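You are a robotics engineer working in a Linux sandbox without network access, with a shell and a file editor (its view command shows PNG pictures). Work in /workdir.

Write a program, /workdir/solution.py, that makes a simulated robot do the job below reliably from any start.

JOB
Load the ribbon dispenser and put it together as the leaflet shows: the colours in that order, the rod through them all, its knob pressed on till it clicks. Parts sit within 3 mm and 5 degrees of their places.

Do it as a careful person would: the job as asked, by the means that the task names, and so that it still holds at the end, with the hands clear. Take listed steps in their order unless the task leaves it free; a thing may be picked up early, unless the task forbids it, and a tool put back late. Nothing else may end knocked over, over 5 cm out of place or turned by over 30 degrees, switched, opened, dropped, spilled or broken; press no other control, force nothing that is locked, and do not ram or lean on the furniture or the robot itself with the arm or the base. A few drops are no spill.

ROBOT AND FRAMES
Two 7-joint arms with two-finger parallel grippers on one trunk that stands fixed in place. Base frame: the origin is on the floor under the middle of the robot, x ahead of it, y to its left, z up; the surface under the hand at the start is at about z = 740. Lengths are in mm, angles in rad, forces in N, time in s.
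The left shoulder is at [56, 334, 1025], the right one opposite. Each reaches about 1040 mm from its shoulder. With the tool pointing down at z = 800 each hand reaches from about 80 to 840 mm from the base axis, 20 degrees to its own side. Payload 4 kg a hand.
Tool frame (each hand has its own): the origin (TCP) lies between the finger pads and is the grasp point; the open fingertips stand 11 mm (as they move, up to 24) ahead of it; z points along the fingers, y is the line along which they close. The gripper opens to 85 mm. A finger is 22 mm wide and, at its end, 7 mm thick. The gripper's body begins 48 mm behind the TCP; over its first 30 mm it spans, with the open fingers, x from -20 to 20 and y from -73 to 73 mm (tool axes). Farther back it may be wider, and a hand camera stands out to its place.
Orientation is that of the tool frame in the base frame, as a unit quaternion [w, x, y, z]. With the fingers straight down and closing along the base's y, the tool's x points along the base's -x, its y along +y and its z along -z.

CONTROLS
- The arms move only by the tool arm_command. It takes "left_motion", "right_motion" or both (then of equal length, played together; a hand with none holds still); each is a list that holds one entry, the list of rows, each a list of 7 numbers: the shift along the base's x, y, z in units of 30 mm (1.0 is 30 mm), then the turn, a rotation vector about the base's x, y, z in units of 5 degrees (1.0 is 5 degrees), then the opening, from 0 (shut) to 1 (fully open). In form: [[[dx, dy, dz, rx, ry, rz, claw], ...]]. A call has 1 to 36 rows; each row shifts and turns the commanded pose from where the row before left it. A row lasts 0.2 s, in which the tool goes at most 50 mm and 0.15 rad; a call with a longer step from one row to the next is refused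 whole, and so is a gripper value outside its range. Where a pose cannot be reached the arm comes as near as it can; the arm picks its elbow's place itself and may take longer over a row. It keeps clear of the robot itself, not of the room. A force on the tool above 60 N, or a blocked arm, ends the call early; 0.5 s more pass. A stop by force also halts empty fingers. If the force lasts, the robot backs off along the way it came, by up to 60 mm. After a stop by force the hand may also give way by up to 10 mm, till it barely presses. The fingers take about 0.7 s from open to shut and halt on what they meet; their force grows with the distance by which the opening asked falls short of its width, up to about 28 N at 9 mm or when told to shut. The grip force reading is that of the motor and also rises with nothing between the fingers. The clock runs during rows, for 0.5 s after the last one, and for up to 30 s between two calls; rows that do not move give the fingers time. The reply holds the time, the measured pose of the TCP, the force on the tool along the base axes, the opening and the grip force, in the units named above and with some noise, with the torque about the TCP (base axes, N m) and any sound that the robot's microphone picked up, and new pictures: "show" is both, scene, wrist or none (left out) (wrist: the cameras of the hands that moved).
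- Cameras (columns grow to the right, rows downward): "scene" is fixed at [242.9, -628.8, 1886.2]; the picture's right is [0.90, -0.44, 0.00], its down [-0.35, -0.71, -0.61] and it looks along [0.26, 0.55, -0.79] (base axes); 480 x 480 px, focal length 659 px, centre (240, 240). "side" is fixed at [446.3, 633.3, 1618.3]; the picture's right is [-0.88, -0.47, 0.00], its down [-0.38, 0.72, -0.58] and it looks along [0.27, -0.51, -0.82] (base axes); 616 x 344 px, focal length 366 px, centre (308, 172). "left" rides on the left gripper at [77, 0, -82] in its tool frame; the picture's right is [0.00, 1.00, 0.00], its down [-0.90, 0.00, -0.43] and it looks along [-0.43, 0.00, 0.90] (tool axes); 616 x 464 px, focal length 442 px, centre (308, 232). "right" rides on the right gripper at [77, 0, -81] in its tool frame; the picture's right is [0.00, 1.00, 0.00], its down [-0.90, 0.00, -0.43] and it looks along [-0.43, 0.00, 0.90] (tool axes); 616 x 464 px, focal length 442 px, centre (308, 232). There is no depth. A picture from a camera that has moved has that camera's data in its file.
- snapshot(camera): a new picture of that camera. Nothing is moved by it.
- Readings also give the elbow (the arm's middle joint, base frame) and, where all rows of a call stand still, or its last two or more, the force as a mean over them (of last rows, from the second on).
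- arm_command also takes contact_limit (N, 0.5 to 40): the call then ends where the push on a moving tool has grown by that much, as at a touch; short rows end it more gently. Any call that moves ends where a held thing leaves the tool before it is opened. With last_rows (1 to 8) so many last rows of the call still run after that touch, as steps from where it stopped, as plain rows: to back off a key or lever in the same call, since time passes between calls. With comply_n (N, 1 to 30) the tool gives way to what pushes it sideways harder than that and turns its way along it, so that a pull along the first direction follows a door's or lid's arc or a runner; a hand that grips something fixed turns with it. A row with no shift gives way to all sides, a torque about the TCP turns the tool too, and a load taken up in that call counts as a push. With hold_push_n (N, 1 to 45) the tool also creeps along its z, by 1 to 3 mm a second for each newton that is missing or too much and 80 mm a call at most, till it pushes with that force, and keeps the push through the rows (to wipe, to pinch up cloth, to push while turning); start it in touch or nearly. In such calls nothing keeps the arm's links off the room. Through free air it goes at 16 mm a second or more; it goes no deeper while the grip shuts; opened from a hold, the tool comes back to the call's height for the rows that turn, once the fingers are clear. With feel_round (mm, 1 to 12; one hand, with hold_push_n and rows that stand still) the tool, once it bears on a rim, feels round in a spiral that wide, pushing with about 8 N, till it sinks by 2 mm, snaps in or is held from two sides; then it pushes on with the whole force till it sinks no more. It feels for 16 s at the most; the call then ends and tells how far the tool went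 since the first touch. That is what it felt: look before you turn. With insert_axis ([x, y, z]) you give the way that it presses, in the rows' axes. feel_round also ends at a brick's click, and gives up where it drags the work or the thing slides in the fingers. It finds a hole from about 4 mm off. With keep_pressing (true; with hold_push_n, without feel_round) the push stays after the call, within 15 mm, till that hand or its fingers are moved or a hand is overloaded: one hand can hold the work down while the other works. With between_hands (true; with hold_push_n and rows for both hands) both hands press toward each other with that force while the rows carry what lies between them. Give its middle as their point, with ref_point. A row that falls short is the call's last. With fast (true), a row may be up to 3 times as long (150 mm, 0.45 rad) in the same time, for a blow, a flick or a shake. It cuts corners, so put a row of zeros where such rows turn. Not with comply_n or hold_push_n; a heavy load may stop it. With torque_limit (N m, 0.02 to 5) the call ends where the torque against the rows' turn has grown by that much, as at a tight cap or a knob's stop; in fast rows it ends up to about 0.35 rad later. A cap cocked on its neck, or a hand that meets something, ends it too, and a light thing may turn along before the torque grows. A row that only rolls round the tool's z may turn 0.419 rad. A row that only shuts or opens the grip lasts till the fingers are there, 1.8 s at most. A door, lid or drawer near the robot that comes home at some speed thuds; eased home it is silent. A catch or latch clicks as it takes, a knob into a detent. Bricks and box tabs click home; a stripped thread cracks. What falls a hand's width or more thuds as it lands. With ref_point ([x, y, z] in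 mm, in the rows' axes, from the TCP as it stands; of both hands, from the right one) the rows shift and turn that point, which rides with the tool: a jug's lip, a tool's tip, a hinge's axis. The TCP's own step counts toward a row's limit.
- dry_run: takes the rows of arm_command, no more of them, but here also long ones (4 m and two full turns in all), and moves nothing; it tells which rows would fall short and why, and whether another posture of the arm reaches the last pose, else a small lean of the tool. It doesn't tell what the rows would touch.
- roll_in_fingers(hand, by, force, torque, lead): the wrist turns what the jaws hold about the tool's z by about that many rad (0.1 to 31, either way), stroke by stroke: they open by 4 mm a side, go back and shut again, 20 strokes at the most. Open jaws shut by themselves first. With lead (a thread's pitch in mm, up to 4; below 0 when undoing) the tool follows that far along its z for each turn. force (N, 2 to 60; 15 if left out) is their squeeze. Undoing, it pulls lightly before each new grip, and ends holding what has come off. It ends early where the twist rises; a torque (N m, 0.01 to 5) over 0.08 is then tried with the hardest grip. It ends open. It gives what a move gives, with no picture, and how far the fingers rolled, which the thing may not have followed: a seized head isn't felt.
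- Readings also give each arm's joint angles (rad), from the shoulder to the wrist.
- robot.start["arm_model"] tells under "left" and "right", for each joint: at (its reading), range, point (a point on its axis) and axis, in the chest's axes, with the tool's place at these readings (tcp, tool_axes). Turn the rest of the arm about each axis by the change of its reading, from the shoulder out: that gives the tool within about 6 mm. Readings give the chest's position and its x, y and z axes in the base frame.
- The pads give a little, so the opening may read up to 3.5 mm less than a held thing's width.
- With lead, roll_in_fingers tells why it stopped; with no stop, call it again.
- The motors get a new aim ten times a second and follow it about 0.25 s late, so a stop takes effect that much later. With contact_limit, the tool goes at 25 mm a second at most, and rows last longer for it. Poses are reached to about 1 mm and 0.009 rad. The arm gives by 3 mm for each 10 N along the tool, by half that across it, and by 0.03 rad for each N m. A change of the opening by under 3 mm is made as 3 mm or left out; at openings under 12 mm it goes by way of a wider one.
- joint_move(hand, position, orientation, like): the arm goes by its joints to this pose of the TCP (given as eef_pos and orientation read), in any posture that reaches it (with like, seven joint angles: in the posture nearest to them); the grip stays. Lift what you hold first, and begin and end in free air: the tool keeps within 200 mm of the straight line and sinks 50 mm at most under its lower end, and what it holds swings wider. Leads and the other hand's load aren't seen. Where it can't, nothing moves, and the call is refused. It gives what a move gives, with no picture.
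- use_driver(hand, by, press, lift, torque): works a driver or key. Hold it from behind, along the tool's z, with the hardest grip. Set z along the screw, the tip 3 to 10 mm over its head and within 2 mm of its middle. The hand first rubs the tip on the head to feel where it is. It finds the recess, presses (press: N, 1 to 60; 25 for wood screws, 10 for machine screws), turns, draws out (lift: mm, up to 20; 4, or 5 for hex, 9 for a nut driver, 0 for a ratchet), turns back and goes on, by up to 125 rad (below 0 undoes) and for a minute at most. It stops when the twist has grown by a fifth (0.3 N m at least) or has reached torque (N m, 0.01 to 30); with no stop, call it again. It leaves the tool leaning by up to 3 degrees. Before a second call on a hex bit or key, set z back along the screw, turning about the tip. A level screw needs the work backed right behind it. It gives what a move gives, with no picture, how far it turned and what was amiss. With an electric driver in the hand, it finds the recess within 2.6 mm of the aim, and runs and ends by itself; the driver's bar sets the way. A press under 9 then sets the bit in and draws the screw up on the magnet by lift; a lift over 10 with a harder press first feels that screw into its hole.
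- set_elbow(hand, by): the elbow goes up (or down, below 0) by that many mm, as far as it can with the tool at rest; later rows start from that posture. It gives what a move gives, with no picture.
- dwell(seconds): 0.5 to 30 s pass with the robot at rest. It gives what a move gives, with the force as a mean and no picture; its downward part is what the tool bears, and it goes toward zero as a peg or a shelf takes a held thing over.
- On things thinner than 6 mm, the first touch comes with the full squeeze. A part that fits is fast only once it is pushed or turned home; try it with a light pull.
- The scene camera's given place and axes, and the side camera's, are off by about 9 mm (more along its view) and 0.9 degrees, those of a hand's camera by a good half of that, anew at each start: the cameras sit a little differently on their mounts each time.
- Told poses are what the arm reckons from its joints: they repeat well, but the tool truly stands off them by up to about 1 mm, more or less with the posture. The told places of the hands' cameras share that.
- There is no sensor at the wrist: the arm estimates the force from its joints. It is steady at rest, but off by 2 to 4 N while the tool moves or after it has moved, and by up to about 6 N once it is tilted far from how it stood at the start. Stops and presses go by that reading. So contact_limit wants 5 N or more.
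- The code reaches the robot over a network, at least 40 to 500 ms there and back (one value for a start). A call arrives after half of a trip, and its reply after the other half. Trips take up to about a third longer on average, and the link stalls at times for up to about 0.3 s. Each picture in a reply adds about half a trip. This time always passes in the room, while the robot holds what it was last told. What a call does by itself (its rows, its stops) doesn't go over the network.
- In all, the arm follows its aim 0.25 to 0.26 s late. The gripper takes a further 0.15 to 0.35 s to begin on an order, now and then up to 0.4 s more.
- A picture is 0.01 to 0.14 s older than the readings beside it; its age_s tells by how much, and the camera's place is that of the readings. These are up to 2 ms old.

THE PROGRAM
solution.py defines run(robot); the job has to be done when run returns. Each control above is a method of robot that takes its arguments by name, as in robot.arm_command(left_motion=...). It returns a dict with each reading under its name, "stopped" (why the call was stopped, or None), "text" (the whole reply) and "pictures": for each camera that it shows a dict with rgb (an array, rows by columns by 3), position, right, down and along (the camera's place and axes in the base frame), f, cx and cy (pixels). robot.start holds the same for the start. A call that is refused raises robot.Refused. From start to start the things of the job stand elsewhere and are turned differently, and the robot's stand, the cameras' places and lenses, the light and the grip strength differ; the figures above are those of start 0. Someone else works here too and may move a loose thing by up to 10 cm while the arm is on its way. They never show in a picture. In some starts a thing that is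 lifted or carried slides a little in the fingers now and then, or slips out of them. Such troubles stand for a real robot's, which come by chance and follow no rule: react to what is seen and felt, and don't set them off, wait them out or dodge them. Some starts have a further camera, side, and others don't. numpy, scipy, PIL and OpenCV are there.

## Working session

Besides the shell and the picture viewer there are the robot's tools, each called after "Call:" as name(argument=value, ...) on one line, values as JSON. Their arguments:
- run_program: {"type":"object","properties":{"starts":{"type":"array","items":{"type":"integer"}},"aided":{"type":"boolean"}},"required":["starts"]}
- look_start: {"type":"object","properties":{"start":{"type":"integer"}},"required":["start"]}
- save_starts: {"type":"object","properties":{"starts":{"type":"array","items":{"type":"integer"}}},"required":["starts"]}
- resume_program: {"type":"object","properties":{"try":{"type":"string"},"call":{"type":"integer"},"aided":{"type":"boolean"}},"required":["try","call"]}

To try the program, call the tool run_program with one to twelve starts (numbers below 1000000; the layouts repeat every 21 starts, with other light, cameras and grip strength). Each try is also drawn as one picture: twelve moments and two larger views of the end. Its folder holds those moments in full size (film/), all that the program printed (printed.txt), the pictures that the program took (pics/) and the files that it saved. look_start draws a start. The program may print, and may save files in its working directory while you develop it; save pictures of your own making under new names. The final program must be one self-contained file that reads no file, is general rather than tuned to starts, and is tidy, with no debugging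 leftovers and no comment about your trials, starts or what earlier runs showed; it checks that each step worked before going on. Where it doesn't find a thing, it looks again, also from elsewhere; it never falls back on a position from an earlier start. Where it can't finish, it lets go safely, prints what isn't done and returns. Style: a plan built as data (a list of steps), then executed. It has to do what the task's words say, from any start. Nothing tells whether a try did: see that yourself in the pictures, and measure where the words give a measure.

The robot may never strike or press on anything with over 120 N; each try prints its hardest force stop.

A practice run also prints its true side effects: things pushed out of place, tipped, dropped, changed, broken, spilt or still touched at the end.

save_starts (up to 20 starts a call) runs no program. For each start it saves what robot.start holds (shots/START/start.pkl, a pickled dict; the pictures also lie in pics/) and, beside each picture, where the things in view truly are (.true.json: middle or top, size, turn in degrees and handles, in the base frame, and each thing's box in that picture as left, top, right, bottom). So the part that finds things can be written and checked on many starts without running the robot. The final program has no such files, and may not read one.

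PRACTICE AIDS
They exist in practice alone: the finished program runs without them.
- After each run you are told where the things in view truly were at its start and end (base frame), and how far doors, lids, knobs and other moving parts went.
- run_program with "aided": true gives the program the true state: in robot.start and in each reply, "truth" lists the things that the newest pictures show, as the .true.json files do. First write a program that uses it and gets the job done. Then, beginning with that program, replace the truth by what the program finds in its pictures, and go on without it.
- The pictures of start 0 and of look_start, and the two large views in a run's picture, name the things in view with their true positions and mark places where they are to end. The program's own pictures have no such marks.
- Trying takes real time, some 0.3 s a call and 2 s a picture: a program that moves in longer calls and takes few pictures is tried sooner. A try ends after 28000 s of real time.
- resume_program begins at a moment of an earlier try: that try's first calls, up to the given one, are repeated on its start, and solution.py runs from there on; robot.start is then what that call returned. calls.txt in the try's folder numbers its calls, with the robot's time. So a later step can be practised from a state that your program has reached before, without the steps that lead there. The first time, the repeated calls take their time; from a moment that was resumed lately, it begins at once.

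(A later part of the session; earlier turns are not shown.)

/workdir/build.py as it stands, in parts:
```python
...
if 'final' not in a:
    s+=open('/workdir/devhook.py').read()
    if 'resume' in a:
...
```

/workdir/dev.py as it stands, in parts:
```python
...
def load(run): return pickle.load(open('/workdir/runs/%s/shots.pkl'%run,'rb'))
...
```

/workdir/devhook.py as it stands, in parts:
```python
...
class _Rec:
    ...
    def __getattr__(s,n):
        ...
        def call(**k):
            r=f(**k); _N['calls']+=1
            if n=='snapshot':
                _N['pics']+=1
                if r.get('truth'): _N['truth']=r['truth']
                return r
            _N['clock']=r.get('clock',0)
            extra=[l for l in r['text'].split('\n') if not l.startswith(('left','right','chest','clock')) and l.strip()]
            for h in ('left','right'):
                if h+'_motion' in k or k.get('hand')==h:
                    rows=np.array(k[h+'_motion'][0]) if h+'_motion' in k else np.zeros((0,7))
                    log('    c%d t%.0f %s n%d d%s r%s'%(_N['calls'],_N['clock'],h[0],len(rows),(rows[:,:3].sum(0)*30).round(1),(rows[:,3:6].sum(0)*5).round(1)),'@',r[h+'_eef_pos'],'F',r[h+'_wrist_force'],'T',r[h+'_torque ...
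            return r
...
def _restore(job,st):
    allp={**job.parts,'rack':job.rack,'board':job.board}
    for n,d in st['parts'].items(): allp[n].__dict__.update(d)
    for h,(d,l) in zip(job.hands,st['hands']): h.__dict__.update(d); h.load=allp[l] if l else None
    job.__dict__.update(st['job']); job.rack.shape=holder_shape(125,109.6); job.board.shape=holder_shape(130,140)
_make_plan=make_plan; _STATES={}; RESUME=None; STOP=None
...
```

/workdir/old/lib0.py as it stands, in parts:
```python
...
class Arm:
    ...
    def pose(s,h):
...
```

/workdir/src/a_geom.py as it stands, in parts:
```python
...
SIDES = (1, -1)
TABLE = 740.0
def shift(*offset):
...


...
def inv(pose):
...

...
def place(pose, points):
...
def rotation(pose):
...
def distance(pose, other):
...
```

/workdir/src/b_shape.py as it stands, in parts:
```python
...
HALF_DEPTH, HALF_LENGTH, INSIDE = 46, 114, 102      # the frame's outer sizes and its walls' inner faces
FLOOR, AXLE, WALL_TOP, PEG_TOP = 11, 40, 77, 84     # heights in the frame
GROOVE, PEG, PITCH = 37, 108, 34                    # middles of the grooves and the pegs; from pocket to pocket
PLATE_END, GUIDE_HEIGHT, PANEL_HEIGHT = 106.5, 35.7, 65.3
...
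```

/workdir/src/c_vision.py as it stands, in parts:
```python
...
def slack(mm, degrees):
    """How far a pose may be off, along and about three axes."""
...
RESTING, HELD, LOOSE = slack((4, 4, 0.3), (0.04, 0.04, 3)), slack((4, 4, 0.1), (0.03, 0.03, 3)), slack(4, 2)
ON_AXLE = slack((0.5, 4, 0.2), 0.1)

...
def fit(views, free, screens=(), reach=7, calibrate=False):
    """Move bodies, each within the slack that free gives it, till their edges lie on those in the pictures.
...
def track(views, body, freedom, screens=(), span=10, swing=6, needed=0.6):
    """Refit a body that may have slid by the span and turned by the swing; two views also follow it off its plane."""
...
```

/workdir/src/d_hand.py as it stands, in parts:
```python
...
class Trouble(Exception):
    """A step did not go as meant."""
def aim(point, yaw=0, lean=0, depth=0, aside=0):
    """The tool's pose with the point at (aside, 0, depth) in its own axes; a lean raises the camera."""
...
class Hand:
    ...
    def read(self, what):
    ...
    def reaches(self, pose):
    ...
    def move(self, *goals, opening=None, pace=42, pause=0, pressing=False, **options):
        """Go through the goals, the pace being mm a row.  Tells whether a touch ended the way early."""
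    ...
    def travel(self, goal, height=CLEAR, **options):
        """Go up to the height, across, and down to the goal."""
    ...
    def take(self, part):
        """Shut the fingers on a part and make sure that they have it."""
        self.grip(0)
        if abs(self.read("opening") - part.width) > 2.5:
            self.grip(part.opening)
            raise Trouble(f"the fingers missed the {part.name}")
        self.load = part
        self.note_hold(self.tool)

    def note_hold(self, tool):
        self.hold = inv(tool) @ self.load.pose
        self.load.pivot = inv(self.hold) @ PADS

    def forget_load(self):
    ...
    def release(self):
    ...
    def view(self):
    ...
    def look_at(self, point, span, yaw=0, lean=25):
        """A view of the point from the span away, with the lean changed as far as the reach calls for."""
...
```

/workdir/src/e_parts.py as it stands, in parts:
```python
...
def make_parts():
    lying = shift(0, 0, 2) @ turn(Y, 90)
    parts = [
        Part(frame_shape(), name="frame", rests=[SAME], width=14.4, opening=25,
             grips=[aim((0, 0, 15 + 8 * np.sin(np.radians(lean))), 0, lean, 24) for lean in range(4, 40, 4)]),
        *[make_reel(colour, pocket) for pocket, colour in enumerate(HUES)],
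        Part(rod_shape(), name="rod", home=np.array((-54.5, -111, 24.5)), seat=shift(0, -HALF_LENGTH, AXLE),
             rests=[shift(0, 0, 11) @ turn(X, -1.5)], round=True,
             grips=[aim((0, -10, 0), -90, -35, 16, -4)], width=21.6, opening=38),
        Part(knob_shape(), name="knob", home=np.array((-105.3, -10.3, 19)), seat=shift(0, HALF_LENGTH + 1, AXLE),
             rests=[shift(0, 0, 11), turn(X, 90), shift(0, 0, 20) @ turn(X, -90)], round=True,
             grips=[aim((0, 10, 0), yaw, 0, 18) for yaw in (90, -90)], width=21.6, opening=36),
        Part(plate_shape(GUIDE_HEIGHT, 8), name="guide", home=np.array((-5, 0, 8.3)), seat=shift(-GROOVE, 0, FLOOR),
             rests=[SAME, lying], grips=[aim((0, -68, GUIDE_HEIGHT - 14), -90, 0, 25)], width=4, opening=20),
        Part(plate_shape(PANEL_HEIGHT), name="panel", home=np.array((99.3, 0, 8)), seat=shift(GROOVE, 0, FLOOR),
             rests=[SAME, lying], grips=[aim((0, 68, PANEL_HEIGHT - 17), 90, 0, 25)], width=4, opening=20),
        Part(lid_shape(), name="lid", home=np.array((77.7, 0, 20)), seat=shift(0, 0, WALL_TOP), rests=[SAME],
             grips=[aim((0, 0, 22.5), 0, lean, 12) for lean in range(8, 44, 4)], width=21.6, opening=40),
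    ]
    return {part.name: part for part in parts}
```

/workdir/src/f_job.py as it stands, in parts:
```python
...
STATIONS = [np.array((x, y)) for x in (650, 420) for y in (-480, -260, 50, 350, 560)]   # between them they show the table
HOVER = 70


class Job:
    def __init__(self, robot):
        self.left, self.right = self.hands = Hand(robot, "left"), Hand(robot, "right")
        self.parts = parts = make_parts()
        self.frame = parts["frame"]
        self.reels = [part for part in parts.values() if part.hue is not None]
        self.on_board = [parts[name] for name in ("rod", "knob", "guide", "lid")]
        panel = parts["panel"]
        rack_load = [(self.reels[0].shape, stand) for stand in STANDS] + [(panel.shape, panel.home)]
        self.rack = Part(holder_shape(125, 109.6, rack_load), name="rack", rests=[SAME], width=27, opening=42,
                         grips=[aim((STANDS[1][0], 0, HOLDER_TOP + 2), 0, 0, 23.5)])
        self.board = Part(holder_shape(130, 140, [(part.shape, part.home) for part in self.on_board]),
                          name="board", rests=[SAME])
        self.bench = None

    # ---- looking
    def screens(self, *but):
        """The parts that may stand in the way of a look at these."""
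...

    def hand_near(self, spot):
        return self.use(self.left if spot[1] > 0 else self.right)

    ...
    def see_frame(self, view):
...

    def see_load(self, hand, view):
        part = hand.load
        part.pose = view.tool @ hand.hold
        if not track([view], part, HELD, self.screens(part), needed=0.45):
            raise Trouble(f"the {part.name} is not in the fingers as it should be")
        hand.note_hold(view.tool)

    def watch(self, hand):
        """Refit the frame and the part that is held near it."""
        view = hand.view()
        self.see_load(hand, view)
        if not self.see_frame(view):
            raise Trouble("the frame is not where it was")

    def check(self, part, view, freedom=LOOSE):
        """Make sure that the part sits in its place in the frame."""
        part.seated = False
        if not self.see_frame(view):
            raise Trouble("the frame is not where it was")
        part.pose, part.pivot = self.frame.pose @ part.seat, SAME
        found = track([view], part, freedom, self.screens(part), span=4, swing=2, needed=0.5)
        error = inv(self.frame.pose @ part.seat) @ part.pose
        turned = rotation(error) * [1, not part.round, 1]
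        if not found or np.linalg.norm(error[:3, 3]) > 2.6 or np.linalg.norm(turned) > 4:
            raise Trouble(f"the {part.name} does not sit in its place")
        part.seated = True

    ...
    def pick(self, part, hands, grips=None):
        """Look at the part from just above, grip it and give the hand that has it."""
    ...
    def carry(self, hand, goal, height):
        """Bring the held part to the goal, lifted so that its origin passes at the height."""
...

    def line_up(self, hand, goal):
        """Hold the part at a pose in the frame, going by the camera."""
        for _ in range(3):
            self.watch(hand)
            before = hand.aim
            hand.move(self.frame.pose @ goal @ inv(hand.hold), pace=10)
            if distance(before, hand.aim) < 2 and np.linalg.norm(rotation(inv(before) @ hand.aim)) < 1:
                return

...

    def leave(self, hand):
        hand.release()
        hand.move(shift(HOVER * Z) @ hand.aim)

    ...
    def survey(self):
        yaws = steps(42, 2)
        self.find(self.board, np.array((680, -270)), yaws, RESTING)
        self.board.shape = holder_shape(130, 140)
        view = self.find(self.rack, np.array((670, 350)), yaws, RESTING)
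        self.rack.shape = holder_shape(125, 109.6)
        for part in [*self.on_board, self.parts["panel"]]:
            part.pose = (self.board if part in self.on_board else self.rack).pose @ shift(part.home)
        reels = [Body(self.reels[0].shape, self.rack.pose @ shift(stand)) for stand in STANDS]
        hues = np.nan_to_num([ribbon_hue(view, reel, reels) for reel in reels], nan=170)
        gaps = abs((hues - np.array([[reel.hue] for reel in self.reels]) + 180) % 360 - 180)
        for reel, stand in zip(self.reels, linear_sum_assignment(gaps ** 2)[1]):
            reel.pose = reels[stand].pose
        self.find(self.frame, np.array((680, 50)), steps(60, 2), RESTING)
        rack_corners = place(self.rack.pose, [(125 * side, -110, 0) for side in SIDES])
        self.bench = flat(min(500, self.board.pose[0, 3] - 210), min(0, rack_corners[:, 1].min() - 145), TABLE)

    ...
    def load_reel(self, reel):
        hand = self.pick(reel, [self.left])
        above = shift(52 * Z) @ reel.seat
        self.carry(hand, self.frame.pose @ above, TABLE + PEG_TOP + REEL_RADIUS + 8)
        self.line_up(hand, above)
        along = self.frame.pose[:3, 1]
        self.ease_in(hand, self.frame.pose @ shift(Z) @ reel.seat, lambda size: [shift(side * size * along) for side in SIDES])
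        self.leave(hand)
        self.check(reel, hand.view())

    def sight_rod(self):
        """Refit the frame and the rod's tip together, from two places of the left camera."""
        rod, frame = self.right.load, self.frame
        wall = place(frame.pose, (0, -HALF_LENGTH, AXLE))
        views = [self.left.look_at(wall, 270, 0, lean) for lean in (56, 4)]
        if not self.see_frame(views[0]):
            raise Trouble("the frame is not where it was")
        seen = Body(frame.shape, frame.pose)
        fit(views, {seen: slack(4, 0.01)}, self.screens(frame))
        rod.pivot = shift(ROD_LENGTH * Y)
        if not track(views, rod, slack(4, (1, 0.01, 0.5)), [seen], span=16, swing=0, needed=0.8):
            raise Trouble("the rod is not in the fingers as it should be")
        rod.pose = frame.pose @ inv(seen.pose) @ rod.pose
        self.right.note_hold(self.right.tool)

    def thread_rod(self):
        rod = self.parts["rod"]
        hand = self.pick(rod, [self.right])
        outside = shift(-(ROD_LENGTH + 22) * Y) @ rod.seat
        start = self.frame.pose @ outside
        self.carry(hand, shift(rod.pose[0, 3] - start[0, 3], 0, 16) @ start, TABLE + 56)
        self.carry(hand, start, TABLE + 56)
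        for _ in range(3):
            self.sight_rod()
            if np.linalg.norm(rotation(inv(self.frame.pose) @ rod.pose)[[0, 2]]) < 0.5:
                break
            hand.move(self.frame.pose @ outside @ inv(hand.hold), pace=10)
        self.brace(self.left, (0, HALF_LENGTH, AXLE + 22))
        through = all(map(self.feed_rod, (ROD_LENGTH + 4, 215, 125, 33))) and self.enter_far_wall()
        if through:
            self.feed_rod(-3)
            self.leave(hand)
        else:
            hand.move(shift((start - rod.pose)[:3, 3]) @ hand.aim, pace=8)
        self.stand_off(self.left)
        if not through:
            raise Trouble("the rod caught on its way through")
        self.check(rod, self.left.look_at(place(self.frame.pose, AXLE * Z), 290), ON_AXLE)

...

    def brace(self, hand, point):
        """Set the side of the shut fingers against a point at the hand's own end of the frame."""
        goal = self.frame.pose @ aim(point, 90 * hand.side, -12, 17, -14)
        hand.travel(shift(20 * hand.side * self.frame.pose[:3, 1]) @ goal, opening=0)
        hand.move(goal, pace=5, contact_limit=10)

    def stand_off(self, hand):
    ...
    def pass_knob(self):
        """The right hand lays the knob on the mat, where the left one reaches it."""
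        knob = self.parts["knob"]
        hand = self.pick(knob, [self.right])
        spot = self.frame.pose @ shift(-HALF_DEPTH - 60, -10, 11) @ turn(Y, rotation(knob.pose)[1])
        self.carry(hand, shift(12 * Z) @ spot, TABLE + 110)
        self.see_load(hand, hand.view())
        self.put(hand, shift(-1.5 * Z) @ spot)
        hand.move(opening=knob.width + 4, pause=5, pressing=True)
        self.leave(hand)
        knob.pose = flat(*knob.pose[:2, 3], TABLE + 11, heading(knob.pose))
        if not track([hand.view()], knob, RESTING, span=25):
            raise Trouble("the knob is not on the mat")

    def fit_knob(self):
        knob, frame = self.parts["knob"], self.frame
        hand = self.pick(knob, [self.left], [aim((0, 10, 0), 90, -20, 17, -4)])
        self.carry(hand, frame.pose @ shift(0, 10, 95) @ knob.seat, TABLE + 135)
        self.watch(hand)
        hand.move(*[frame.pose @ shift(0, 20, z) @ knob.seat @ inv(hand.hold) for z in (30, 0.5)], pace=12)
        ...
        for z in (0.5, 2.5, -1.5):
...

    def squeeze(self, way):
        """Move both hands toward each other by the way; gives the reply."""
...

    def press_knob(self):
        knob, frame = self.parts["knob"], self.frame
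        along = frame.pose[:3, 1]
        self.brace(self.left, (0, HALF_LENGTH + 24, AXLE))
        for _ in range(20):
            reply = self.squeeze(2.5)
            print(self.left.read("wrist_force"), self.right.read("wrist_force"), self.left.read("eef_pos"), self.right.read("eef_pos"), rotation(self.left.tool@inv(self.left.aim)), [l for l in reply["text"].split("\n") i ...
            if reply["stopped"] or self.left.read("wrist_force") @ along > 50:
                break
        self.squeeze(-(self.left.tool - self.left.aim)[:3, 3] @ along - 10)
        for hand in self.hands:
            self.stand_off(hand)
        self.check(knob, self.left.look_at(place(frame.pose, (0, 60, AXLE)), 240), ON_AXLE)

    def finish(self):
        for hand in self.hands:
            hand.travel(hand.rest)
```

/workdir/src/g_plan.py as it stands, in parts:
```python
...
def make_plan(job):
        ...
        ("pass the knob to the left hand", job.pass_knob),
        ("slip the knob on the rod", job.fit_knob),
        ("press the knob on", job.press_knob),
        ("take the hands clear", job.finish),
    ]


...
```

Call:
resume_program(try="016_start1", call=160)

```text
start 1: the program ran to its end; ended at 391 s after 47 calls; force stops 0; side effects: none; picture: runs/018_start1/film.png
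truly, at the start (base frame, mm): dispenser frame middle [695.0, -12.0, 782.0], turned -124.0 degrees; ribbon reel middle [717.0, 301.0, 777.0], turned 170.0 degrees; ribbon reel middle [615.0, 253.0, 777.0], turned 170.0 degrees; ribbon reel middle [706.0, 237.0, 777.0], turned 170.0 degrees; ribbon reel middle [638.0, 381.0, 777.0], turned 170.0 degrees; ribbon reel middle [729.0, 365.0, 777.0], turned 170.0 degrees; ribbon reel middle [627.0, 317.0, 777.0], turned 170.0 degrees; back panel middle [799.0, 286.0, 781.0], turned -100.0 degrees; notched guide middle [705.0, -325.0, 766.0], turned -90.0 degrees; reel rod middle [656.0, -325.0, 764.0], turned 0.0 degrees; dispenser lid middle [788.0, -325.0, 773.0], turned -90.0 degrees; end knob middle [605.0, -325.0, 759.0], turned 180.0 degrees; rod board middle [710.0, -325.0, 752.0], turned -90.0 degrees; reel rack middle [700.0, 304.0, 752.0], turned -100.0 degrees
truly, at the end (base frame, mm): dispenser frame middle [503.0, -5.0, 782.0], turned -90.0 degrees; ribbon reel middle [502.0, 80.0, 781.0], turned 0.0 degrees; ribbon reel middle [502.0, 46.0, 781.0], turned -179.0 degrees; ribbon reel middle [503.0, 12.0, 781.0], turned 0.0 degrees; ribbon reel middle [503.0, -22.0, 781.0], turned -180.0 degrees; ribbon reel middle [502.0, -56.0, 781.0], turned 0.0 degrees; ribbon reel middle [503.0, -89.0, 781.0], turned -180.0 degrees; back panel middle [799.0, 286.0, 781.0], turned -100.0 degrees; notched guide middle [705.0, -325.0, 766.0], turned -90.0 degrees; reel rod middle [503.0, -8.0, 780.0], turned 0.0 degrees; dispenser lid middle [788.0, -325.0, 773.0], turned -90.0 degrees; end knob middle [503.0, 120.0, 779.0], turned 6.0 degrees; reel rack middle [701.0, 304.0, 752.0], turned -100.0 degrees; rod board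 middle [710.0, -325.0, 752.0], turned -90.0 degrees
[0.8 2.1 1.6] [ 0.8 -3.1 -0.4] [498.1 145.8 793. ] [ 499.7 -156.6  791.5] [-0.04  0.18 -0.17] []
[0.2 5.8 1.2] [ 0.1 -6.3 -0.4] [498.6 145.3 792.9] [ 500.3 -155.7  791.5] [ 0.2   0.11 -0.  ] []
[0.2 8.2 1.2] [ 0.5 -9.6  0.4] [498.6 145.4 792.6] [ 500.  -155.2  791.7] [ 0.36  0.11 -0.  ] []
[-0.3 12.   0.7] [ -0.5 -12.1   1.1] [498.8 145.2 792.7] [ 500.2 -155.1  791.8] [0.61 0.22 0.23] []
[ 0.5 13.8  0.3] [  0.  -16.2   1.4] [499.4 144.5 792.3] [ 500.9 -154.6  791.8] [0.76 0.07 0.33] []
[ 0.1 17.2  0.2] [ -0.2 -18.6   1.9] [499.4 144.3 792.1] [ 501.  -154.4  791.7] [1.01 0.16 0.4 ] []
[-0.2 21.1 -0.1] [  0.8 -20.4   1. ] [500.  144.  791.5] [ 502.  -154.1  791.2] [1.25 0.25 0.55] []
[ 0.1 23.5  0.1] [  1.5 -24.3   2. ] [500.  143.9 791.7] [ 502.1 -154.   791.1] [1.5  0.18 0.64] []
[-1.1 28.   2.1] [  0.8 -28.1   2.6] [500.  143.8 791.7] [ 502.1 -153.8  791.2] [1.66 0.36 0.78] []
[-1.  31.   2.6] [  0.2 -31.5   3.1] [500.3 143.8 791.7] [ 502.3 -153.6  791.2] [1.9  0.29 0.87] []
[-1.4 34.2  3.3] [ -0.6 -34.1   3.9] [500.4 143.8 791.7] [ 502.5 -153.6  791.5] [2.07 0.3  0.95] []
[-2.  38.9  4.2] [ -0.2 -37.6   4.2] [500.8 143.9 791.9] [ 502.6 -153.5  791.5] [2.23 0.48 1.1 ] []
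[-2.1 42.2  4.7] [ -0.8 -40.7   4.7] [500.9 143.7 792. ] [ 502.9 -153.4  791.6] [2.48 0.4  1.19] []
[-2.2 45.2  5. ] [  0.  -44.4   4.9] [501.1 143.7 792. ] [ 503.5 -153.2  791.9] [2.63 0.43 1.43] []
[-2.6 48.   5.6] [ -0.6 -45.8   5.6] [501.1 143.6 792.1] [ 503.7 -153.   791.9] [2.8  0.44 1.51] []
[-1.8 47.7  5.9] [  0.3 -46.    6. ] [501.5 142.8 792.1] [ 503.8 -153.   792. ] [3.2  0.31 1.04] []
[-2.7 48.2  7.1] [ -0.3 -46.    7.2] [502.4 143.1 792.4] [ 503.9 -152.9  792.1] [3.78 0.15 0.32] []
[-2.1 48.4  7.6] [ -0.7 -45.9   7.8] [502.5 143.  792.4] [ 504.  -152.8  792.2] [ 4.1  -0.04  0.01] []
[ 0.5  0.5 -0.9] [ 0.6 -0.8  0.3] [503.2 143.2 792.4] [ 504.  -153.   792.1] [0. 0. 0.] []
calls 207 pics 3 clock 391 real 167
```

```bash
cd /workdir; ./L 018 slip 230 | tail -12; ./L 018 press 230| head -5;  grep -o "\['[^]]*\]" runs/018_start1/log.txt runs/017_start1/log.txt | sort | uniq -c | cut -c1-220; grep -ih "click\|sound" runs/*/log.txt runs/*/printed.txt | cut -c1-200 | head
```

```text
 c167 t328 l n9 d[-0. 0.7 124.] r[0. -0.1 -0.1] @ [401.6, 4.6, 890.2] F [1.5, -1.2, -0.7] o 21.6 
 c168 t330 l n7 d[98. 133.9 0.1] @ [499.3, 138.4, 889.3] F [0.6, -0.9, -0.1] o 21.6 
 fit p2 knob OK m0.84 n128 [499.91 118.61 873.57 0.24 0.03 0.16] moved [0.04 0.05 -0.6 0.12 -0. 0.]
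 fit p2 frame OK m0.85 n345 [499.73 -7.08 739.2 0.04 -0.01 0.24] moved [-0.9 0.04 -0.8 0.04 -0.01 0.05]
 c170 t334 l n9 d[-1.1 10.1 -94.6] r[-0.1 0. 0.] @ [498.3, 148.7, 795.2] F [-0.5, 0.1, 1.1] o 21.6 
 c171 t339 r n18 d[70.6 171.7 -227.1] r[7.7 7.7 -89.8] @ [499.3, -178.1, 791.9] F [-1.2, -0.6, -0.5] o 0.0 
 c172 t340 r n5 d[0.2 20. 0.2] @ [500.2, -158.2, 791.6] F [-0.1, -1.2, -1.5] o 0.0 {'cl': 10} 
 c173 t341 l n1 d[0. -2.2 -0.] @ [497.9, 146.3, 795.8] F [-0.9, 0.9, 1.7] o 21.6 
 c174 t343 l n6 d[0.1 -17. -0.] @ [498.1, 129.5, 795.5] F [1.3, 0.5, -0.4] o 21.6 {'cl': 7} 
 c175 t344 l n1 d[0. 0. 0.] @ [498.1, 129.5, 795.4] F [1.3, 0.3, -0.4] o 36.3 
 c176 t345 l n1 d[-0.1 15. 0.] @ [498.0, 144.0, 795.8] F [-0.3, -0.3, -0.7] o 36.3 
 c177 t346 l n2 d[0. 0. 70.] @ [497.6, 144.9, 865.9] F [-0.9, 1.4, -0.1] o 36.3 
== press the knob on (call 177, t346)
 c178 t348 l n5 d[0.1 23.6 -72.4] r[8.1 0.1 0.1] @ [498.5, 167.5, 793.3] F [2.1, 1.9, 1.6] o 0.0 
 c179 t349 l n5 d[0.1 -20. -0.] @ [498.0, 148.6, 793.1] F [1.6, 2.2, 0.9] o 0.0 {'cl': 10} 
 c180 t350 l n3 d[0. -2.5 -0.] @ [498.1, 145.8, 793.0] F [0.8, 2.1, 1.6] o 0.0 
 c180 t350 r n3 d[-0. 2.5 0.] @ [499.7, -156.6, 791.5] F [0.8, -3.1, -0.4] o 0.0 
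      2 runs/018_start1/log.txt:['stops so far: 1', 'stopped in row 3 (left hand): the arm was blocked; the commanded pose is now the measured one']
      9 runs/018_start1/log.txt:['stops so far: 1']
```

```bash
cd /workdir; cat > x1.py <<'E'
def _press(self):
    knob, frame = self.parts["knob"], self.frame
    along = frame.pose[:3, 1]
    def tr(tag):
        r=self.left.robot.snapshot(camera='scene')
        print(tag,[t for t in r['truth'] if 'knob' in str(t.get('name',t))][:2]); return r
    r=tr('before'); print(list(r.keys()), r['text'][-400:])
    self.brace(self.left, (0, HALF_LENGTH + 24, AXLE))
    for i in range(12):
        reply = self.squeeze(2.5)
        odd={k:v for k,v in reply.items() if not k.startswith(('left','right','chest','clock','text','truth','pictures')) and v}
        print(self.left.read("wrist_force")[1], self.left.read("eef_pos")[1]-self.right.read("eef_pos")[1], odd)
    print(reply['text'][-300:])
    self.squeeze(-(self.left.tool - self.left.aim)[:3, 3] @ along - 10)
    for hand in self.hands:
        self.stand_off(hand)
    self.check(knob, self.left.look_at(place(frame.pose, (0, 110, AXLE)), 150), ON_AXLE)
    tr('pressed')
    hand = self.pick(knob, [self.left], [aim((0, 10, 0), 90, -20, 17, -7)])
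    hand.move(shift(10*along)@hand.aim,pace=3,pressing=True)
    print(hand.read('wrist_force'))
    hand.release(); self.stand_off(hand)
    hand.look_at(place(frame.pose, (0, 110, AXLE)), 150)
    tr('pulled')
Job.press_knob=_press
E
python build.py resume 018_start1 press extra x1.py
```

```text
resume 018_start1 call 177 press the knob on
1194 lines
```

Call:
resume_program(try="018_start1", call=177, aided=true)

```text
start 1: the program ran to its end; ended at 377 s after 22 calls; force stops 0; side effects: none; picture: runs/019_start1/film.png
truly, at the start (base frame, mm): dispenser frame middle [695.0, -12.0, 782.0], turned -124.0 degrees; ribbon reel middle [717.0, 301.0, 777.0], turned 170.0 degrees; ribbon reel middle [615.0, 253.0, 777.0], turned 170.0 degrees; ribbon reel middle [706.0, 237.0, 777.0], turned 170.0 degrees; ribbon reel middle [638.0, 381.0, 777.0], turned 170.0 degrees; ribbon reel middle [729.0, 365.0, 777.0], turned 170.0 degrees; ribbon reel middle [627.0, 317.0, 777.0], turned 170.0 degrees; back panel middle [799.0, 286.0, 781.0], turned -100.0 degrees; notched guide middle [705.0, -325.0, 766.0], turned -90.0 degrees; reel rod middle [656.0, -325.0, 764.0], turned 0.0 degrees; dispenser lid middle [788.0, -325.0, 773.0], turned -90.0 degrees; end knob middle [605.0, -325.0, 759.0], turned 180.0 degrees; rod board middle [710.0, -325.0, 752.0], turned -90.0 degrees; reel rack middle [700.0, 304.0, 752.0], turned -100.0 degrees
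truly, at the end (base frame, mm): dispenser frame middle [501.0, -5.0, 782.0], turned -90.0 degrees; ribbon reel middle [500.0, 80.0, 781.0], turned -180.0 degrees; ribbon reel middle [500.0, 46.0, 781.0], turned -180.0 degrees; ribbon reel middle [501.0, 12.0, 781.0], turned 180.0 degrees; ribbon reel middle [501.0, -22.0, 781.0], turned -180.0 degrees; ribbon reel middle [500.0, -56.0, 781.0], turned 0.0 degrees; ribbon reel middle [501.0, -89.0, 781.0], turned 180.0 degrees; back panel middle [799.0, 286.0, 781.0], turned -100.0 degrees; notched guide middle [705.0, -325.0, 766.0], turned -90.0 degrees; reel rod middle [500.0, -11.0, 780.0], turned 0.0 degrees; dispenser lid middle [788.0, -325.0, 773.0], turned -90.0 degrees; end knob middle [501.0, 129.0, 750.0], turned 50.0 degrees; rod board middle [710.0, -325.0, 752.0], turned -90.0 degrees; reel rack middle [701.0, 304.0, 752.0], turned -100.0 degrees
before [{'name': 'end knob', 'centre': [498.0, 118.0, 779.0], 'size': [22.0, 22.0, 20.0], 'yaw': 1.0, 'tilt': 90, 'foot_top_z': [764.0, 795.0]}]
['stopped', 'text', 'taken', 'truth', 'pictures'] taken
2.1 301.4 {}
5.6 300.79999999999995 {}
7.9 300.7 {}
11.4 300.2 {}
14.1 299.0 {}
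17.1 298.6 {}
21.6 298.29999999999995 {}
25.0 298.1 {}
27.9 297.9 {}
30.9 297.5 {}
33.9 297.3 {}
36.8 297.1 {}
.801, -0.37, 0.635, -1.557]
right_elbow: [317.0, -247.9, 1348.1]
left joints allow a turn about the tool's z of: [5.934, -2.094]
right joints allow a turn about the tool's z of: [2.094, -5.934]
chest position: [-0.3, 0.2, 1024.7]
chest axes: [[1.0, 0.0, 0.0002], [0.0, 1.0, 0.0], [-0.0002, 0.0, 1.0]]
[p2 c199] press the knob on: the knob does not sit in its place
EXC Trouble('the knob does not sit in its place')
calls 199 pics 2 clock 377 real 82
```

```bash
cd /workdir; ./L 019 press | tail -9; ls runs/019_start1/pics runs/019_start1/film | tr '\n' ' '; python - <<'E'
import cv2,numpy as np
a=cv2.imread('runs/018_start1/f003.jpg'); b=cv2.imread('runs/019_start1/f002.jpg')
c=cv2.imread('runs/016_start1/f004.jpg')
k=lambda im,x,y,w=150,h=110: cv2.resize(im[y:y+h,x:x+w],(600,440),interpolation=cv2.INTER_CUBIC)
cv2.imwrite('v/a.png',np.hstack([k(a,100,140),k(c,40,135)]))
E
cat shots/1/pics/000_scene.true.json | python -c "
import json,sys
for t in json.load(sys.stdin): 
    if 'knob' in str(t) or 'rod' in str(t): print(t)" | cut -c1-400
```

```text
 c193 t368 r n14 d[0.1 -36. -0.] @ [500.0, -164.4, 791.8] F [-0.9, 0.1, 1.3] o 0.0 
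 c194 t369 l n1 d[-0.1 15. 0.] @ [498.1, 169.2, 793.0] F [1.0, -1.1, -0.3] o 0.0 
 c195 t370 l n2 d[0. 0. 70.] @ [497.7, 169.4, 863.6] F [1.3, 1.2, 0.8] o 0.0 
 c196 t371 r n1 d[0.1 -15. -0.] @ [499.3, -179.3, 791.6] F [0.0, -0.2, 0.0] o 0.0 
 c197 t372 r n2 d[0. 0. 70.] @ [499.5, -179.3, 861.9] F [0.2, -1.4, -0.1] o 0.0 
 c198 t377 l n21 d[-45.8 -66.2 7.] r[23.6 -23.5 -90.2] @ [452.6, 102.0, 870.5] F [0.6, -0.1, -0.2] o 85.1 
 fit p2 frame OK m0.85 n323 [502.46 -4.59 740.1 -0.01 0. 0.13] moved [2.74 2.48 0.1 -0.01 0. -0.11]
 fit p2 knob FAIL m0.37 n119 [502.2 110.42 780.08 -0.01 0. 0.13] moved [0. 0. 0. 0. -0. -0.]
!! TROUBLE the knob does not sit in its place
runs/019_start1/film: 00_312s.png 01_312s.png 02_330s.png 03_330s.png 04_330s.png 05_346s.png 06_346s.png 07_368s.png 08_368s.png 09_368s.png 10_377s.png 11_377s.png  runs/019_start1/pics: 216_scene.json 216_scene.png 238_left.json 238_left.png 
```

```bash
cd /workdir; python - <<'E'
import cv2,numpy as np,json
a=cv2.imread('runs/018_start1/f003.jpg'); b=cv2.imread('runs/019_start1/pics/238_left.png')
k=lambda im,x,y,w=150,h=110: cv2.resize(im[y:y+h,x:x+w],(600,440),interpolation=cv2.INTER_CUBIC)
cv2.imwrite('v/a.png',np.hstack([k(a,120,140),k(b,170,110,240,176)]))
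E
ls shots/1/pics; grep -o '"name": "[^"]*\(knob\|rod\)"[^}]*' shots/1/pics/*scene.true.json | cut -c1-300
```

```text
000_left.json
000_left.png
000_left.true.json
000_right.json
000_right.png
000_right.true.json
000_scene.json
000_scene.png
000_scene.true.json
000_side.json
000_side.png
000_side.true.json
"name": "reel rod", "centre": [656.0, -325.0, 764.0], "size": [22.0, 22.0, 261.0], "yaw": 0.0, "tilt": 90, "foot_top_z": [752.0, 777.0], "box": [282, 134, 315, 197]
"name": "end knob", "centre": [605.0, -325.0, 759.0], "size": [22.0, 22.0, 20.0], "yaw": 180.0, "tilt": 90, "foot_top_z": [748.0, 770.0]
```

View /workdir/v/a.png

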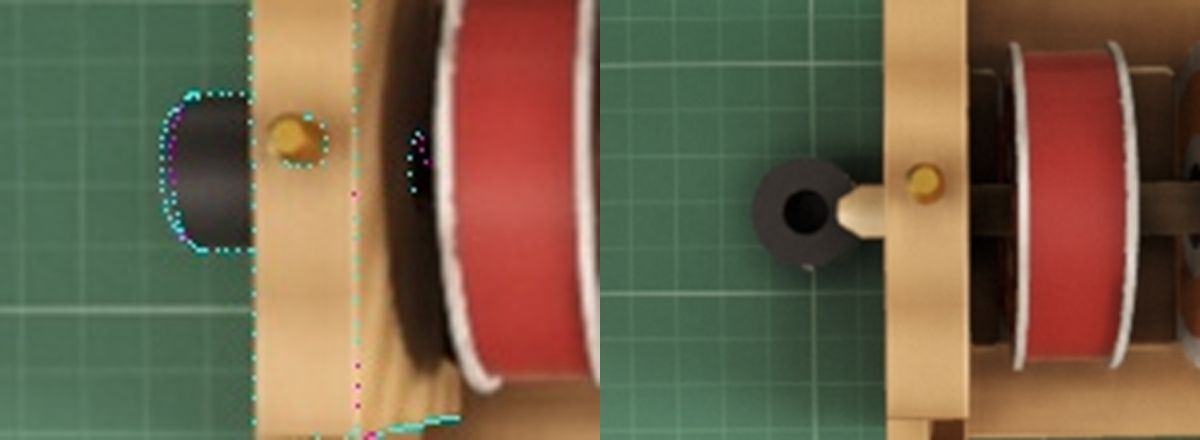

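```bash
cd /workdir; cat > x1.py <<'E'
def _fin(self):
    knob, frame = self.parts["knob"], self.frame
    along = frame.pose[:3, 1]
    def tr(tag):
        r=self.left.robot.snapshot(camera='scene')
        print(tag,[(t['name'][-5:],t['centre'],t['tilt']) for t in r['truth'] if t['name'][-3:] in ('nob','rod','ame')]); return r
    knob.pose=frame.pose@knob.seat
    hand=self.left
    goal=knob.pose@aim((0, 10, 0), 90, -20, 17, -9)
    hand.travel(shift(0,10,30)@goal,opening=36); hand.move(goal,pace=5,contact_limit=8); hand.take(knob)
    tr('gripped')
    hand.move(shift(8*along)@hand.aim,pace=2,pressing=True)
    print(hand.read('wrist_force'))
    tr('pulled')
    self.brace(self.right, (0, -HALF_LENGTH - 20, AXLE))
    for i in range(22):
        reply = self.squeeze(1.5)
        odd=[l for l in reply['text'].split('\n') if not l.startswith(('left','right','chest','clock'))]
        print(self.left.read("wrist_force"), '%.1f'%(self.left.read("eef_pos")[1]-self.right.read("eef_pos")[1]), odd, end=' | ')
        if reply['stopped']: break
    tr('pressed'); hand.view()
    self.squeeze(-(self.left.tool - self.left.aim)[:3, 3] @ along)
    self.stand_off(self.right)
    hand.move(shift(8*along)@hand.aim,pace=2,pressing=True)
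    print(hand.read('wrist_force'))
    tr('pulled')
Job.finish=_fin
E
python build.py resume 018_start1 clear extra x1.py
```

```text
resume 018_start1 call 205 take the hands clear
1196 lines
```

Call:
resume_program(try="018_start1", call=205, aided=true)

```text
start 1: the program ran to its end; ended at 433 s after 37 calls; force stops 0; side effects: ribbon base is still touched; ribbon knob is still touched; picture: runs/020_start1/film.png
truly, at the start (base frame, mm): dispenser frame middle [695.0, -12.0, 782.0], turned -124.0 degrees; ribbon reel middle [717.0, 301.0, 777.0], turned 170.0 degrees; ribbon reel middle [615.0, 253.0, 777.0], turned 170.0 degrees; ribbon reel middle [706.0, 237.0, 777.0], turned 170.0 degrees; ribbon reel middle [638.0, 381.0, 777.0], turned 170.0 degrees; ribbon reel middle [729.0, 365.0, 777.0], turned 170.0 degrees; ribbon reel middle [627.0, 317.0, 777.0], turned 170.0 degrees; back panel middle [799.0, 286.0, 781.0], turned -100.0 degrees; notched guide middle [705.0, -325.0, 766.0], turned -90.0 degrees; reel rod middle [656.0, -325.0, 764.0], turned 0.0 degrees; dispenser lid middle [788.0, -325.0, 773.0], turned -90.0 degrees; end knob middle [605.0, -325.0, 759.0], turned 180.0 degrees; rod board middle [710.0, -325.0, 752.0], turned -90.0 degrees; reel rack middle [700.0, 304.0, 752.0], turned -100.0 degrees
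truly, at the end (base frame, mm): dispenser frame middle [503.0, 9.0, 783.0], turned -90.0 degrees; ribbon reel middle [503.0, 93.0, 782.0], turned 164.0 degrees; ribbon reel middle [503.0, 60.0, 782.0], turned 169.0 degrees; ribbon reel middle [503.0, 25.0, 782.0], turned 17.0 degrees; ribbon reel middle [503.0, -9.0, 782.0], turned 151.0 degrees; ribbon reel middle [503.0, -43.0, 782.0], turned 51.0 degrees; ribbon reel middle [503.0, -76.0, 781.0], turned 162.0 degrees; back panel middle [799.0, 286.0, 781.0], turned -100.0 degrees; notched guide middle [705.0, -325.0, 766.0], turned -90.0 degrees; reel rod middle [504.0, 5.0, 781.0], turned -1.0 degrees; dispenser lid middle [788.0, -325.0, 773.0], turned -90.0 degrees; end knob middle [504.0, 134.0, 780.0], turned 3.0 degrees; reel rack middle [701.0, 304.0, 752.0], turned -100.0 degrees; rod board middle [710.0, -325.0, 752.0], turned -90.0 degrees
gripped [('frame', [503.0, -5.0, 782.0], 0), ('l rod', [504.0, -9.0, 780.0], 90), (' knob', [505.0, 120.0, 779.0], 95)]
[-1.4 -2.  -1.5]
pulled [('frame', [503.0, 0.0, 782.0], 0), ('l rod', [504.0, -4.0, 781.0], 90), (' knob', [504.0, 127.0, 779.0], 95)]
[-1.  -0.3 -1.5] 294.7 ['stops so far: 1'] | [-1.6 -0.8 -1.4] 292.2 ['stops so far: 1'] | [-0.7  2.5 -1.8] 290.9 ['stops so far: 1'] | [-1.5  4.5 -1.3] 290.7 ['stops so far: 1'] | [-1.   6.4 -0.5] 290.5 ['stops so far: 1'] | [-1.   8.2 -0.4] 290.3 ['stops so far: 1'] | [-1.4 10.7  0. ] 290.4 ['stops so far: 1'] | [-0.2 12.4  0. ] 289.4 ['stops so far: 1'] | [-0.9 13.8  0.4] 289.4 ['stops so far: 1'] | [-1.1 17.1  0.8] 289.2 ['stops so far: 1'] | [-0.3 17.6  0.4] 288.4 ['heard: snap', 'stops so far: 1'] | [-0.9 19.7  1.2] 288.3 ['stops so far: 1'] | [-0.7 21.5  1.4] 288.1 ['stops so far: 1'] | [-1.5 22.8  1.7] 288.0 ['stops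 so far: 1'] | [-1.9 26.2  2.1] 287.9 ['stops so far: 1'] | [-1.7 28.2  2.3] 287.8 ['stops so far: 1'] | [-1.9 29.5  2.7] 287.7 ['stops so far: 1'] | [-1.8 31.3  2.8] 287.2 ['stops so far: 1'] | [-1.  28.5  1.1] 281.0 ['stops so far: 1'] | [-1.3 29.9  1.2] 281.0 ['stops so far: 1'] | [-1.5 32.8  1.7] 280.7 ['stops so far: 1'] | [-1.3 34.2  1.8] 280.7 ['stops so far: 1'] | pressed [('frame', [506.0, 1.0, 782.0], 0), ('l rod', [507.0, -3.0, 780.0], 90), (' knob', [507.0, 126.0, 779.0], 93)]
[ 0.5 -0.4 -0.8]
pulled [('frame', [503.0, 9.0, 783.0], 0), (' knob', [504.0, 134.0, 780.0], 93)]
calls 242 pics 5 clock 433 real 176
```

```bash
cd /workdir
python - <<'E'
s=open('src/f_job.py').read()
a=s.index("    def see_load"); b=s.index("    def check")
s=s[:a]+'''    def need_frame(self, view):
        if not self.see_frame(view):
            raise Trouble("the frame is not where it was")

    def see_load(self, hand, views, freedom=HELD, needed=0.45):
        part = hand.load
        part.pose = hand.tool @ hand.hold
        if not track(views, part, freedom, self.screens(part), span=12, swing=4, needed=needed):
            raise Trouble(f"the {part.name} is not in the fingers as it should be")
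        hand.note_hold()

    def watch(self, hand, eye=None):
        """Refit the frame and the part that is held near it."""
        view = (eye or hand).view()
        self.need_frame(view)
        self.see_load(hand, [view])

    def sight(self, hand, point):
        """Refit the frame and the held part from two places of the other hand's camera, around a point in the frame."""
        frame = self.frame
        views = [self.other(hand).look_at(place(frame.pose, point), 280, 0, lean) for lean in (44, -4)]
        self.need_frame(views[0])
        fit(views, {frame: slack(4, 0.01)}, self.screens(frame))
        self.see_load(hand, views, SIGHTED, 0.6)

'''+s[b:]
s=s.replace('''        if not self.see_frame(view):
            raise Trouble("the frame is not where it was")
        part.pose, part.pivot''','''        self.need_frame(view)
        part.pose, part.pivot''')
s=s.replace('''    def hand_near(self''','''    def other(self, hand):
        return self.left if hand is self.right else self.right

    def hand_near(self''')
a=s.index("    def line_up"); b=s.index("    def leave")
s=s[:a]+'''    def line_up(self, hand, goal, point=None):
        """Hold the part at a pose in the frame, going by its own camera, or by the other one around the point."""
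        for _ in range(3):
            if point is None:
                self.watch(hand)
            else:
                self.sight(hand, point)
            before = hand.aim
            hand.move(self.frame.pose @ goal @ inv(hand.hold), pace=10)
            if distance(before, hand.aim) < 5 and np.linalg.norm(rotation(inv(before) @ hand.aim)) < 1.5:
                return

    def put(self, hand, goal, pace=4):
        """Move the held part to the goal, or till it touches; gives what is left of the way."""
        hand.move(goal @ inv(hand.hold), pace=pace, contact_limit=7)
        return distance(hand.load.pose, goal)

    def ease_in(self, hand, goal, eye=None):
        """Lower the held part to a pose in the frame.  Where it catches, sway it under a light push till it drops in.

        A long part that catches at one end tips in the fingers unfelt, so the eye looks at it.
        """
        part, frame = hand.load, self.frame
        ends = [side * INSIDE * Y for side in SIDES] if eye else [0 * Y]
        for size in (0, 3, 5, 7):
            self.put(hand, frame.pose @ goal)
            if size:
                pushed = shift(-Z) @ hand.aim
                ways = [side * size * axis for axis in frame.pose[:3, :2].T for side in (1, -1, 0)]
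                hand.move(pushed, *[shift(way) @ pushed for way in ways], pace=1.5, pressing=True)
                self.put(hand, frame.pose @ goal)
            if eye:
                self.watch(hand, eye)
            if np.max(place(inv(frame.pose @ goal) @ part.pose, ends)[:, 2]) < 3:
                return
        hand.move(shift(30 * Z) @ hand.aim, pace=8)
        raise Trouble(f"the {part.name} caught on the way down")

'''+s[b:]
s=s.replace('''        along = self.frame.pose[:3, 1]
        self.ease_in(hand, self.frame.pose @ shift(Z) @ reel.seat, lambda size: [shift(side * size * along) for side in SIDES])
''','''        self.ease_in(hand, shift(Z) @ reel.seat)
''')
a=s.index("    def sight_rod"); b=s.index("    def thread_rod")
s=s[:a]+s[b:]
a=s.index("        for _ in range(3):\n            self.sight_rod()"); b=s.index("        self.brace(self.left, (0, HALF_LENGTH, AXLE + 22))")
s=s[:a]+"        self.line_up(hand, outside, (0, -HALF_LENGTH, AXLE))\n"+s[b:]
s=s.replace("self.see_load(hand, hand.view())","self.see_load(hand, [hand.view()])")
s=s.replace('''    def brace(self, hand, point):''','''    def brace(self, hand, point, lean=-12, depth=17):''').replace("90 * hand.side, -12, 17, -14)","90 * hand.side, lean, depth, -14)")
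a=s.index("    def fit_knob"); b=s.index("    def finish")
s=s[:a]+'''    def press_knob(self):
        knob, frame = self.parts["knob"], self.frame
        hand = self.pick(knob, [self.left], [aim((0, 10, 0), 90, -16, 19, -8)])
        self.carry(hand, frame.pose @ shift(0, 10, 95) @ knob.seat, TABLE + 135)
        self.watch(hand)
        hand.move(*[frame.pose @ shift(0, 20, z) @ knob.seat @ inv(hand.hold) for z in (30, 0.5)], pace=12)
        self.brace(self.right, (0, -HALF_LENGTH - 20, AXLE))
        clicked = False
        if self.slip_knob_on():
            clicked = self.squeeze()
            hand.release()
            if not clicked:
                self.stand_off(hand)
                self.brace(hand, (0, HALF_LENGTH + 22, AXLE), 0, 5)
                clicked = self.squeeze()
        for each in self.hands:
            self.stand_off(each)
        if not clicked:
            raise Trouble("the knob did not click")
        self.check(knob, hand.look_at(place(frame.pose, (0, HALF_LENGTH, AXLE)), 240), ON_AXLE)

    def slip_knob_on(self):
        hand, seat = self.left, self.frame.pose @ self.left.load.seat
        for x, z in ((0, 0.5), (0, 3), (0, -2), (2.5, 0.5), (-2.5, 0.5)):
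            hand.move(seat @ shift(x, 18, z) @ inv(hand.hold), pace=4)
            if self.put(hand, seat @ shift(x, 1, z), pace=3) < 3.5:
                return True
        return False

    def close_hands(self, ways):
        """Move both hands at once, each toward the other by its way."""
        moves = {hand: -way * hand.side * self.frame.pose[:3, 1] for hand, way in zip(self.hands, ways)}
        count = int(np.abs(ways).max() // 2) + 1
        rows = {f"{hand.name}_motion": [[[*move / count / 30, 0, 0, 0, 0]] * count + [[0] * 7] * 2] for hand, move in moves.items()}
        reply = self.left.robot.arm_command(**rows, show="none")
        for hand, move in moves.items():
            hand.reply = reply
            hand.aim = hand.tool if reply["stopped"] else shift(move) @ hand.aim
        return reply

    def squeeze(self):
        """Press the rod and its knob together between the hands, harder and harder; tells whether it clicked."""
        along, clicked, gap = self.frame.pose[:3, 1], False, np.inf
        for _ in range(22):
            reply = self.close_hands((2, 2))
            clicked = any(sound in reply["text"] for sound in ("snap", "click"))
            push, last, gap = self.left.read("wrist_force") @ along, gap, distance(self.left.tool, self.right.tool)
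            if clicked or reply["stopped"] or push > 44 or (push > 12 and last - gap > 3):
                break
        self.close_hands([hand.side * (hand.aim - hand.tool)[:3, 3] @ along for hand in self.hands])
        return clicked

    def slot_plate(self, plate, hand):
        self.pick(plate, [hand])
        eye, over = self.other(hand), shift((WALL_TOP - FLOOR) * Z) @ plate.seat
        self.carry(hand, self.frame.pose @ shift(15 * Z) @ over, TABLE + PEG_TOP + 12)
        self.line_up(hand, shift(15 * Z) @ over, (plate.seat[0, 3], 150 * eye.side, WALL_TOP))
        self.ease_in(hand, shift(-7 * Z) @ over, eye)
        tips = place(plate.seat @ inv(hand.hold), 25 * Z)[2]
        self.put(hand, self.frame.pose @ shift(max(OVER_REELS - tips, 1) * Z) @ plate.seat)
        hand.move(opening=12, pause=5, pressing=True)
        hand.forget_load()
        hand.move(shift(HOVER * Z) @ hand.aim, pace=15)
        self.check(plate, eye.view(), IN_GROOVES)

    def slide_rack(self, goal):
        """Draw the rack over the table by one of its empty stands."""
        rack, panel = self.rack, self.parts["panel"]
        hand = self.pick(rack, [self.left])
        before = rack.pose
        hand.move(shift((goal - before)[:3, 3] * [1, 1, 0]) @ hand.aim, pace=8)
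        self.leave(hand)
        if not track([hand.look_at(rack.pose[:3, 3], 380)], rack, RESTING) or distance(rack.pose, goal) > 12:
            raise Trouble("the rack did not follow the hand")
        if not panel.seated:
            panel.pose = rack.pose @ shift(panel.home)

    def draw_rack_near(self):
        panel = self.parts["panel"]
        for way in range(0, 200, 10):
            if self.left.reaches(shift(-way - 6, 0, HOVER) @ panel.pose @ panel.grips[0]):
                return way and self.slide_rack(shift(-way * X) @ self.rack.pose)

    def put_rack_back(self):
        if distance(self.rack.pose, self.rack_home) > 8:
            self.slide_rack(self.rack_home)

    def put_lid_on(self):
        lid = self.parts["lid"]
        hand = self.pick(lid, [self.right])
        above = shift(20 * Z) @ lid.seat
        self.carry(hand, self.frame.pose @ above, TABLE + PEG_TOP + 20)
        hand.view()
        self.line_up(hand, above, (0, 170, WALL_TOP))
        self.ease_in(hand, lid.seat, self.left)
        self.leave(hand)
        self.check(lid, self.left.view())

'''+s[b:]
s=s.replace("        self.bench = None\n","        self.bench = self.rack_home = None\n").replace("        rack_corners = place(","        self.rack_home = self.rack.pose\n        rack_corners = place(").replace(".min() - 145)",".min() - 160)")
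s=s.replace("HOVER = 70\n","HOVER = 70\nOVER_REELS = 58     # fingertips at a groove stay this high, clear of the reels\n")
open('src/f_job.py','w').write(s)

s=open('src/c_vision.py').read()
s=s.replace("ON_AXLE = slack((0.5, 4, 0.2), 0.1)","SIGHTED, ON_AXLE, IN_GROOVES = slack(4, (0.5, 0.5, 3)), slack((0.5, 4, 0.2), 0.1), slack((0.2, 1.5, 4), (2, 0.2, 0.1))")
open('src/c_vision.py','w').write(s)
s=open('src/d_hand.py').read()
s=s.replace("self.note_hold(self.tool)","self.note_hold()").replace("def note_hold(self, tool):\n        self.hold = inv(tool) @","def note_hold(self):\n        self.hold = inv(self.tool) @")
open('src/d_hand.py','w').write(s)
s=open('src/e_parts.py').read()
s=s.replace("grips=[aim((0, -68, GUIDE_HEIGHT - 14), -90, 0, 25)], width=4, opening=20),","width=4, opening=20,\n             grips=[aim((0, y, GUIDE_HEIGHT - 14), -90, 0, 25) for y in (0, -PITCH, PITCH)]),")
s=s.replace("grips=[aim((0, 68, PANEL_HEIGHT - 17), 90, 0, 25)], width=4, opening=20),","width=4, opening=20, grips=[aim((0, 0, PANEL_HEIGHT - 16), 90, 0, 25)]),")
open('src/e_parts.py','w').write(s)
s=open('src/g_plan.py').read()
s=s.replace('''        ("slip the knob on the rod", job.fit_knob),
''','').replace('''        ("take the hands''','''        ("slot in the guide", job.slot_plate, job.parts["guide"], job.right),
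        ("draw the rack within reach", job.draw_rack_near),
        ("slot in the back panel", job.slot_plate, job.parts["panel"], job.left),
        ("put the rack back", job.put_rack_back),
        ("put the lid on", job.put_lid_on),
        ("take the hands''')
open('src/g_plan.py','w').write(s)
s=open('devhook.py').read()
s=s.replace("job.__dict__.update(st['job']);","job.rack_home=job.rack.pose; job.__dict__.update(st['job']);").replace("and l.strip()]","and l.strip() and not l.startswith('stops so')]")
open('devhook.py','w').write(s)
E
python build.py resume 016_start1 press
```

```text
resume 016_start1 call 160 press the knob on
1239 lines
```

Call:
resume_program(try="016_start1", call=160)

```text
start 1: the program ran to its end; ended at 416 s after 59 calls; force stops 0; side effects: none; picture: runs/021_start1/film.png
truly, at the start (base frame, mm): dispenser frame middle [695.0, -12.0, 782.0], turned -124.0 degrees; ribbon reel middle [717.0, 301.0, 777.0], turned 170.0 degrees; ribbon reel middle [615.0, 253.0, 777.0], turned 170.0 degrees; ribbon reel middle [706.0, 237.0, 777.0], turned 170.0 degrees; ribbon reel middle [638.0, 381.0, 777.0], turned 170.0 degrees; ribbon reel middle [729.0, 365.0, 777.0], turned 170.0 degrees; ribbon reel middle [627.0, 317.0, 777.0], turned 170.0 degrees; back panel middle [799.0, 286.0, 781.0], turned -100.0 degrees; notched guide middle [705.0, -325.0, 766.0], turned -90.0 degrees; reel rod middle [656.0, -325.0, 764.0], turned 0.0 degrees; dispenser lid middle [788.0, -325.0, 773.0], turned -90.0 degrees; end knob middle [605.0, -325.0, 759.0], turned 180.0 degrees; rod board middle [710.0, -325.0, 752.0], turned -90.0 degrees; reel rack middle [700.0, 304.0, 752.0], turned -100.0 degrees
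truly, at the end (base frame, mm): dispenser frame middle [499.0, -6.0, 782.0], turned -90.0 degrees; ribbon reel middle [498.0, 79.0, 781.0], turned -179.0 degrees; ribbon reel middle [498.0, 45.0, 781.0], turned 1.0 degrees; ribbon reel middle [500.0, 11.0, 781.0], turned -180.0 degrees; ribbon reel middle [500.0, -23.0, 781.0], turned -180.0 degrees; ribbon reel middle [499.0, -57.0, 781.0], turned 0.0 degrees; ribbon reel middle [500.0, -90.0, 781.0], turned -180.0 degrees; back panel middle [750.0, 286.0, 781.0], turned -100.0 degrees; notched guide middle [462.0, -7.0, 770.0], turned -89.0 degrees; reel rod middle [499.0, -9.0, 780.0], turned 0.0 degrees; dispenser lid middle [788.0, -325.0, 773.0], turned -90.0 degrees; end knob middle [498.0, 119.0, 780.0], turned 1.0 degrees; reel rack middle [652.0, 303.0, 752.0], turned -100.0 degrees; rod board middle [710.0, -325.0, 752.0], turned -90.0 degrees
[p10 c219] slot in the back panel: the panel is out of reach
EXC Trouble('the panel is out of reach')
calls 219 pics 10 clock 416 real 167
```

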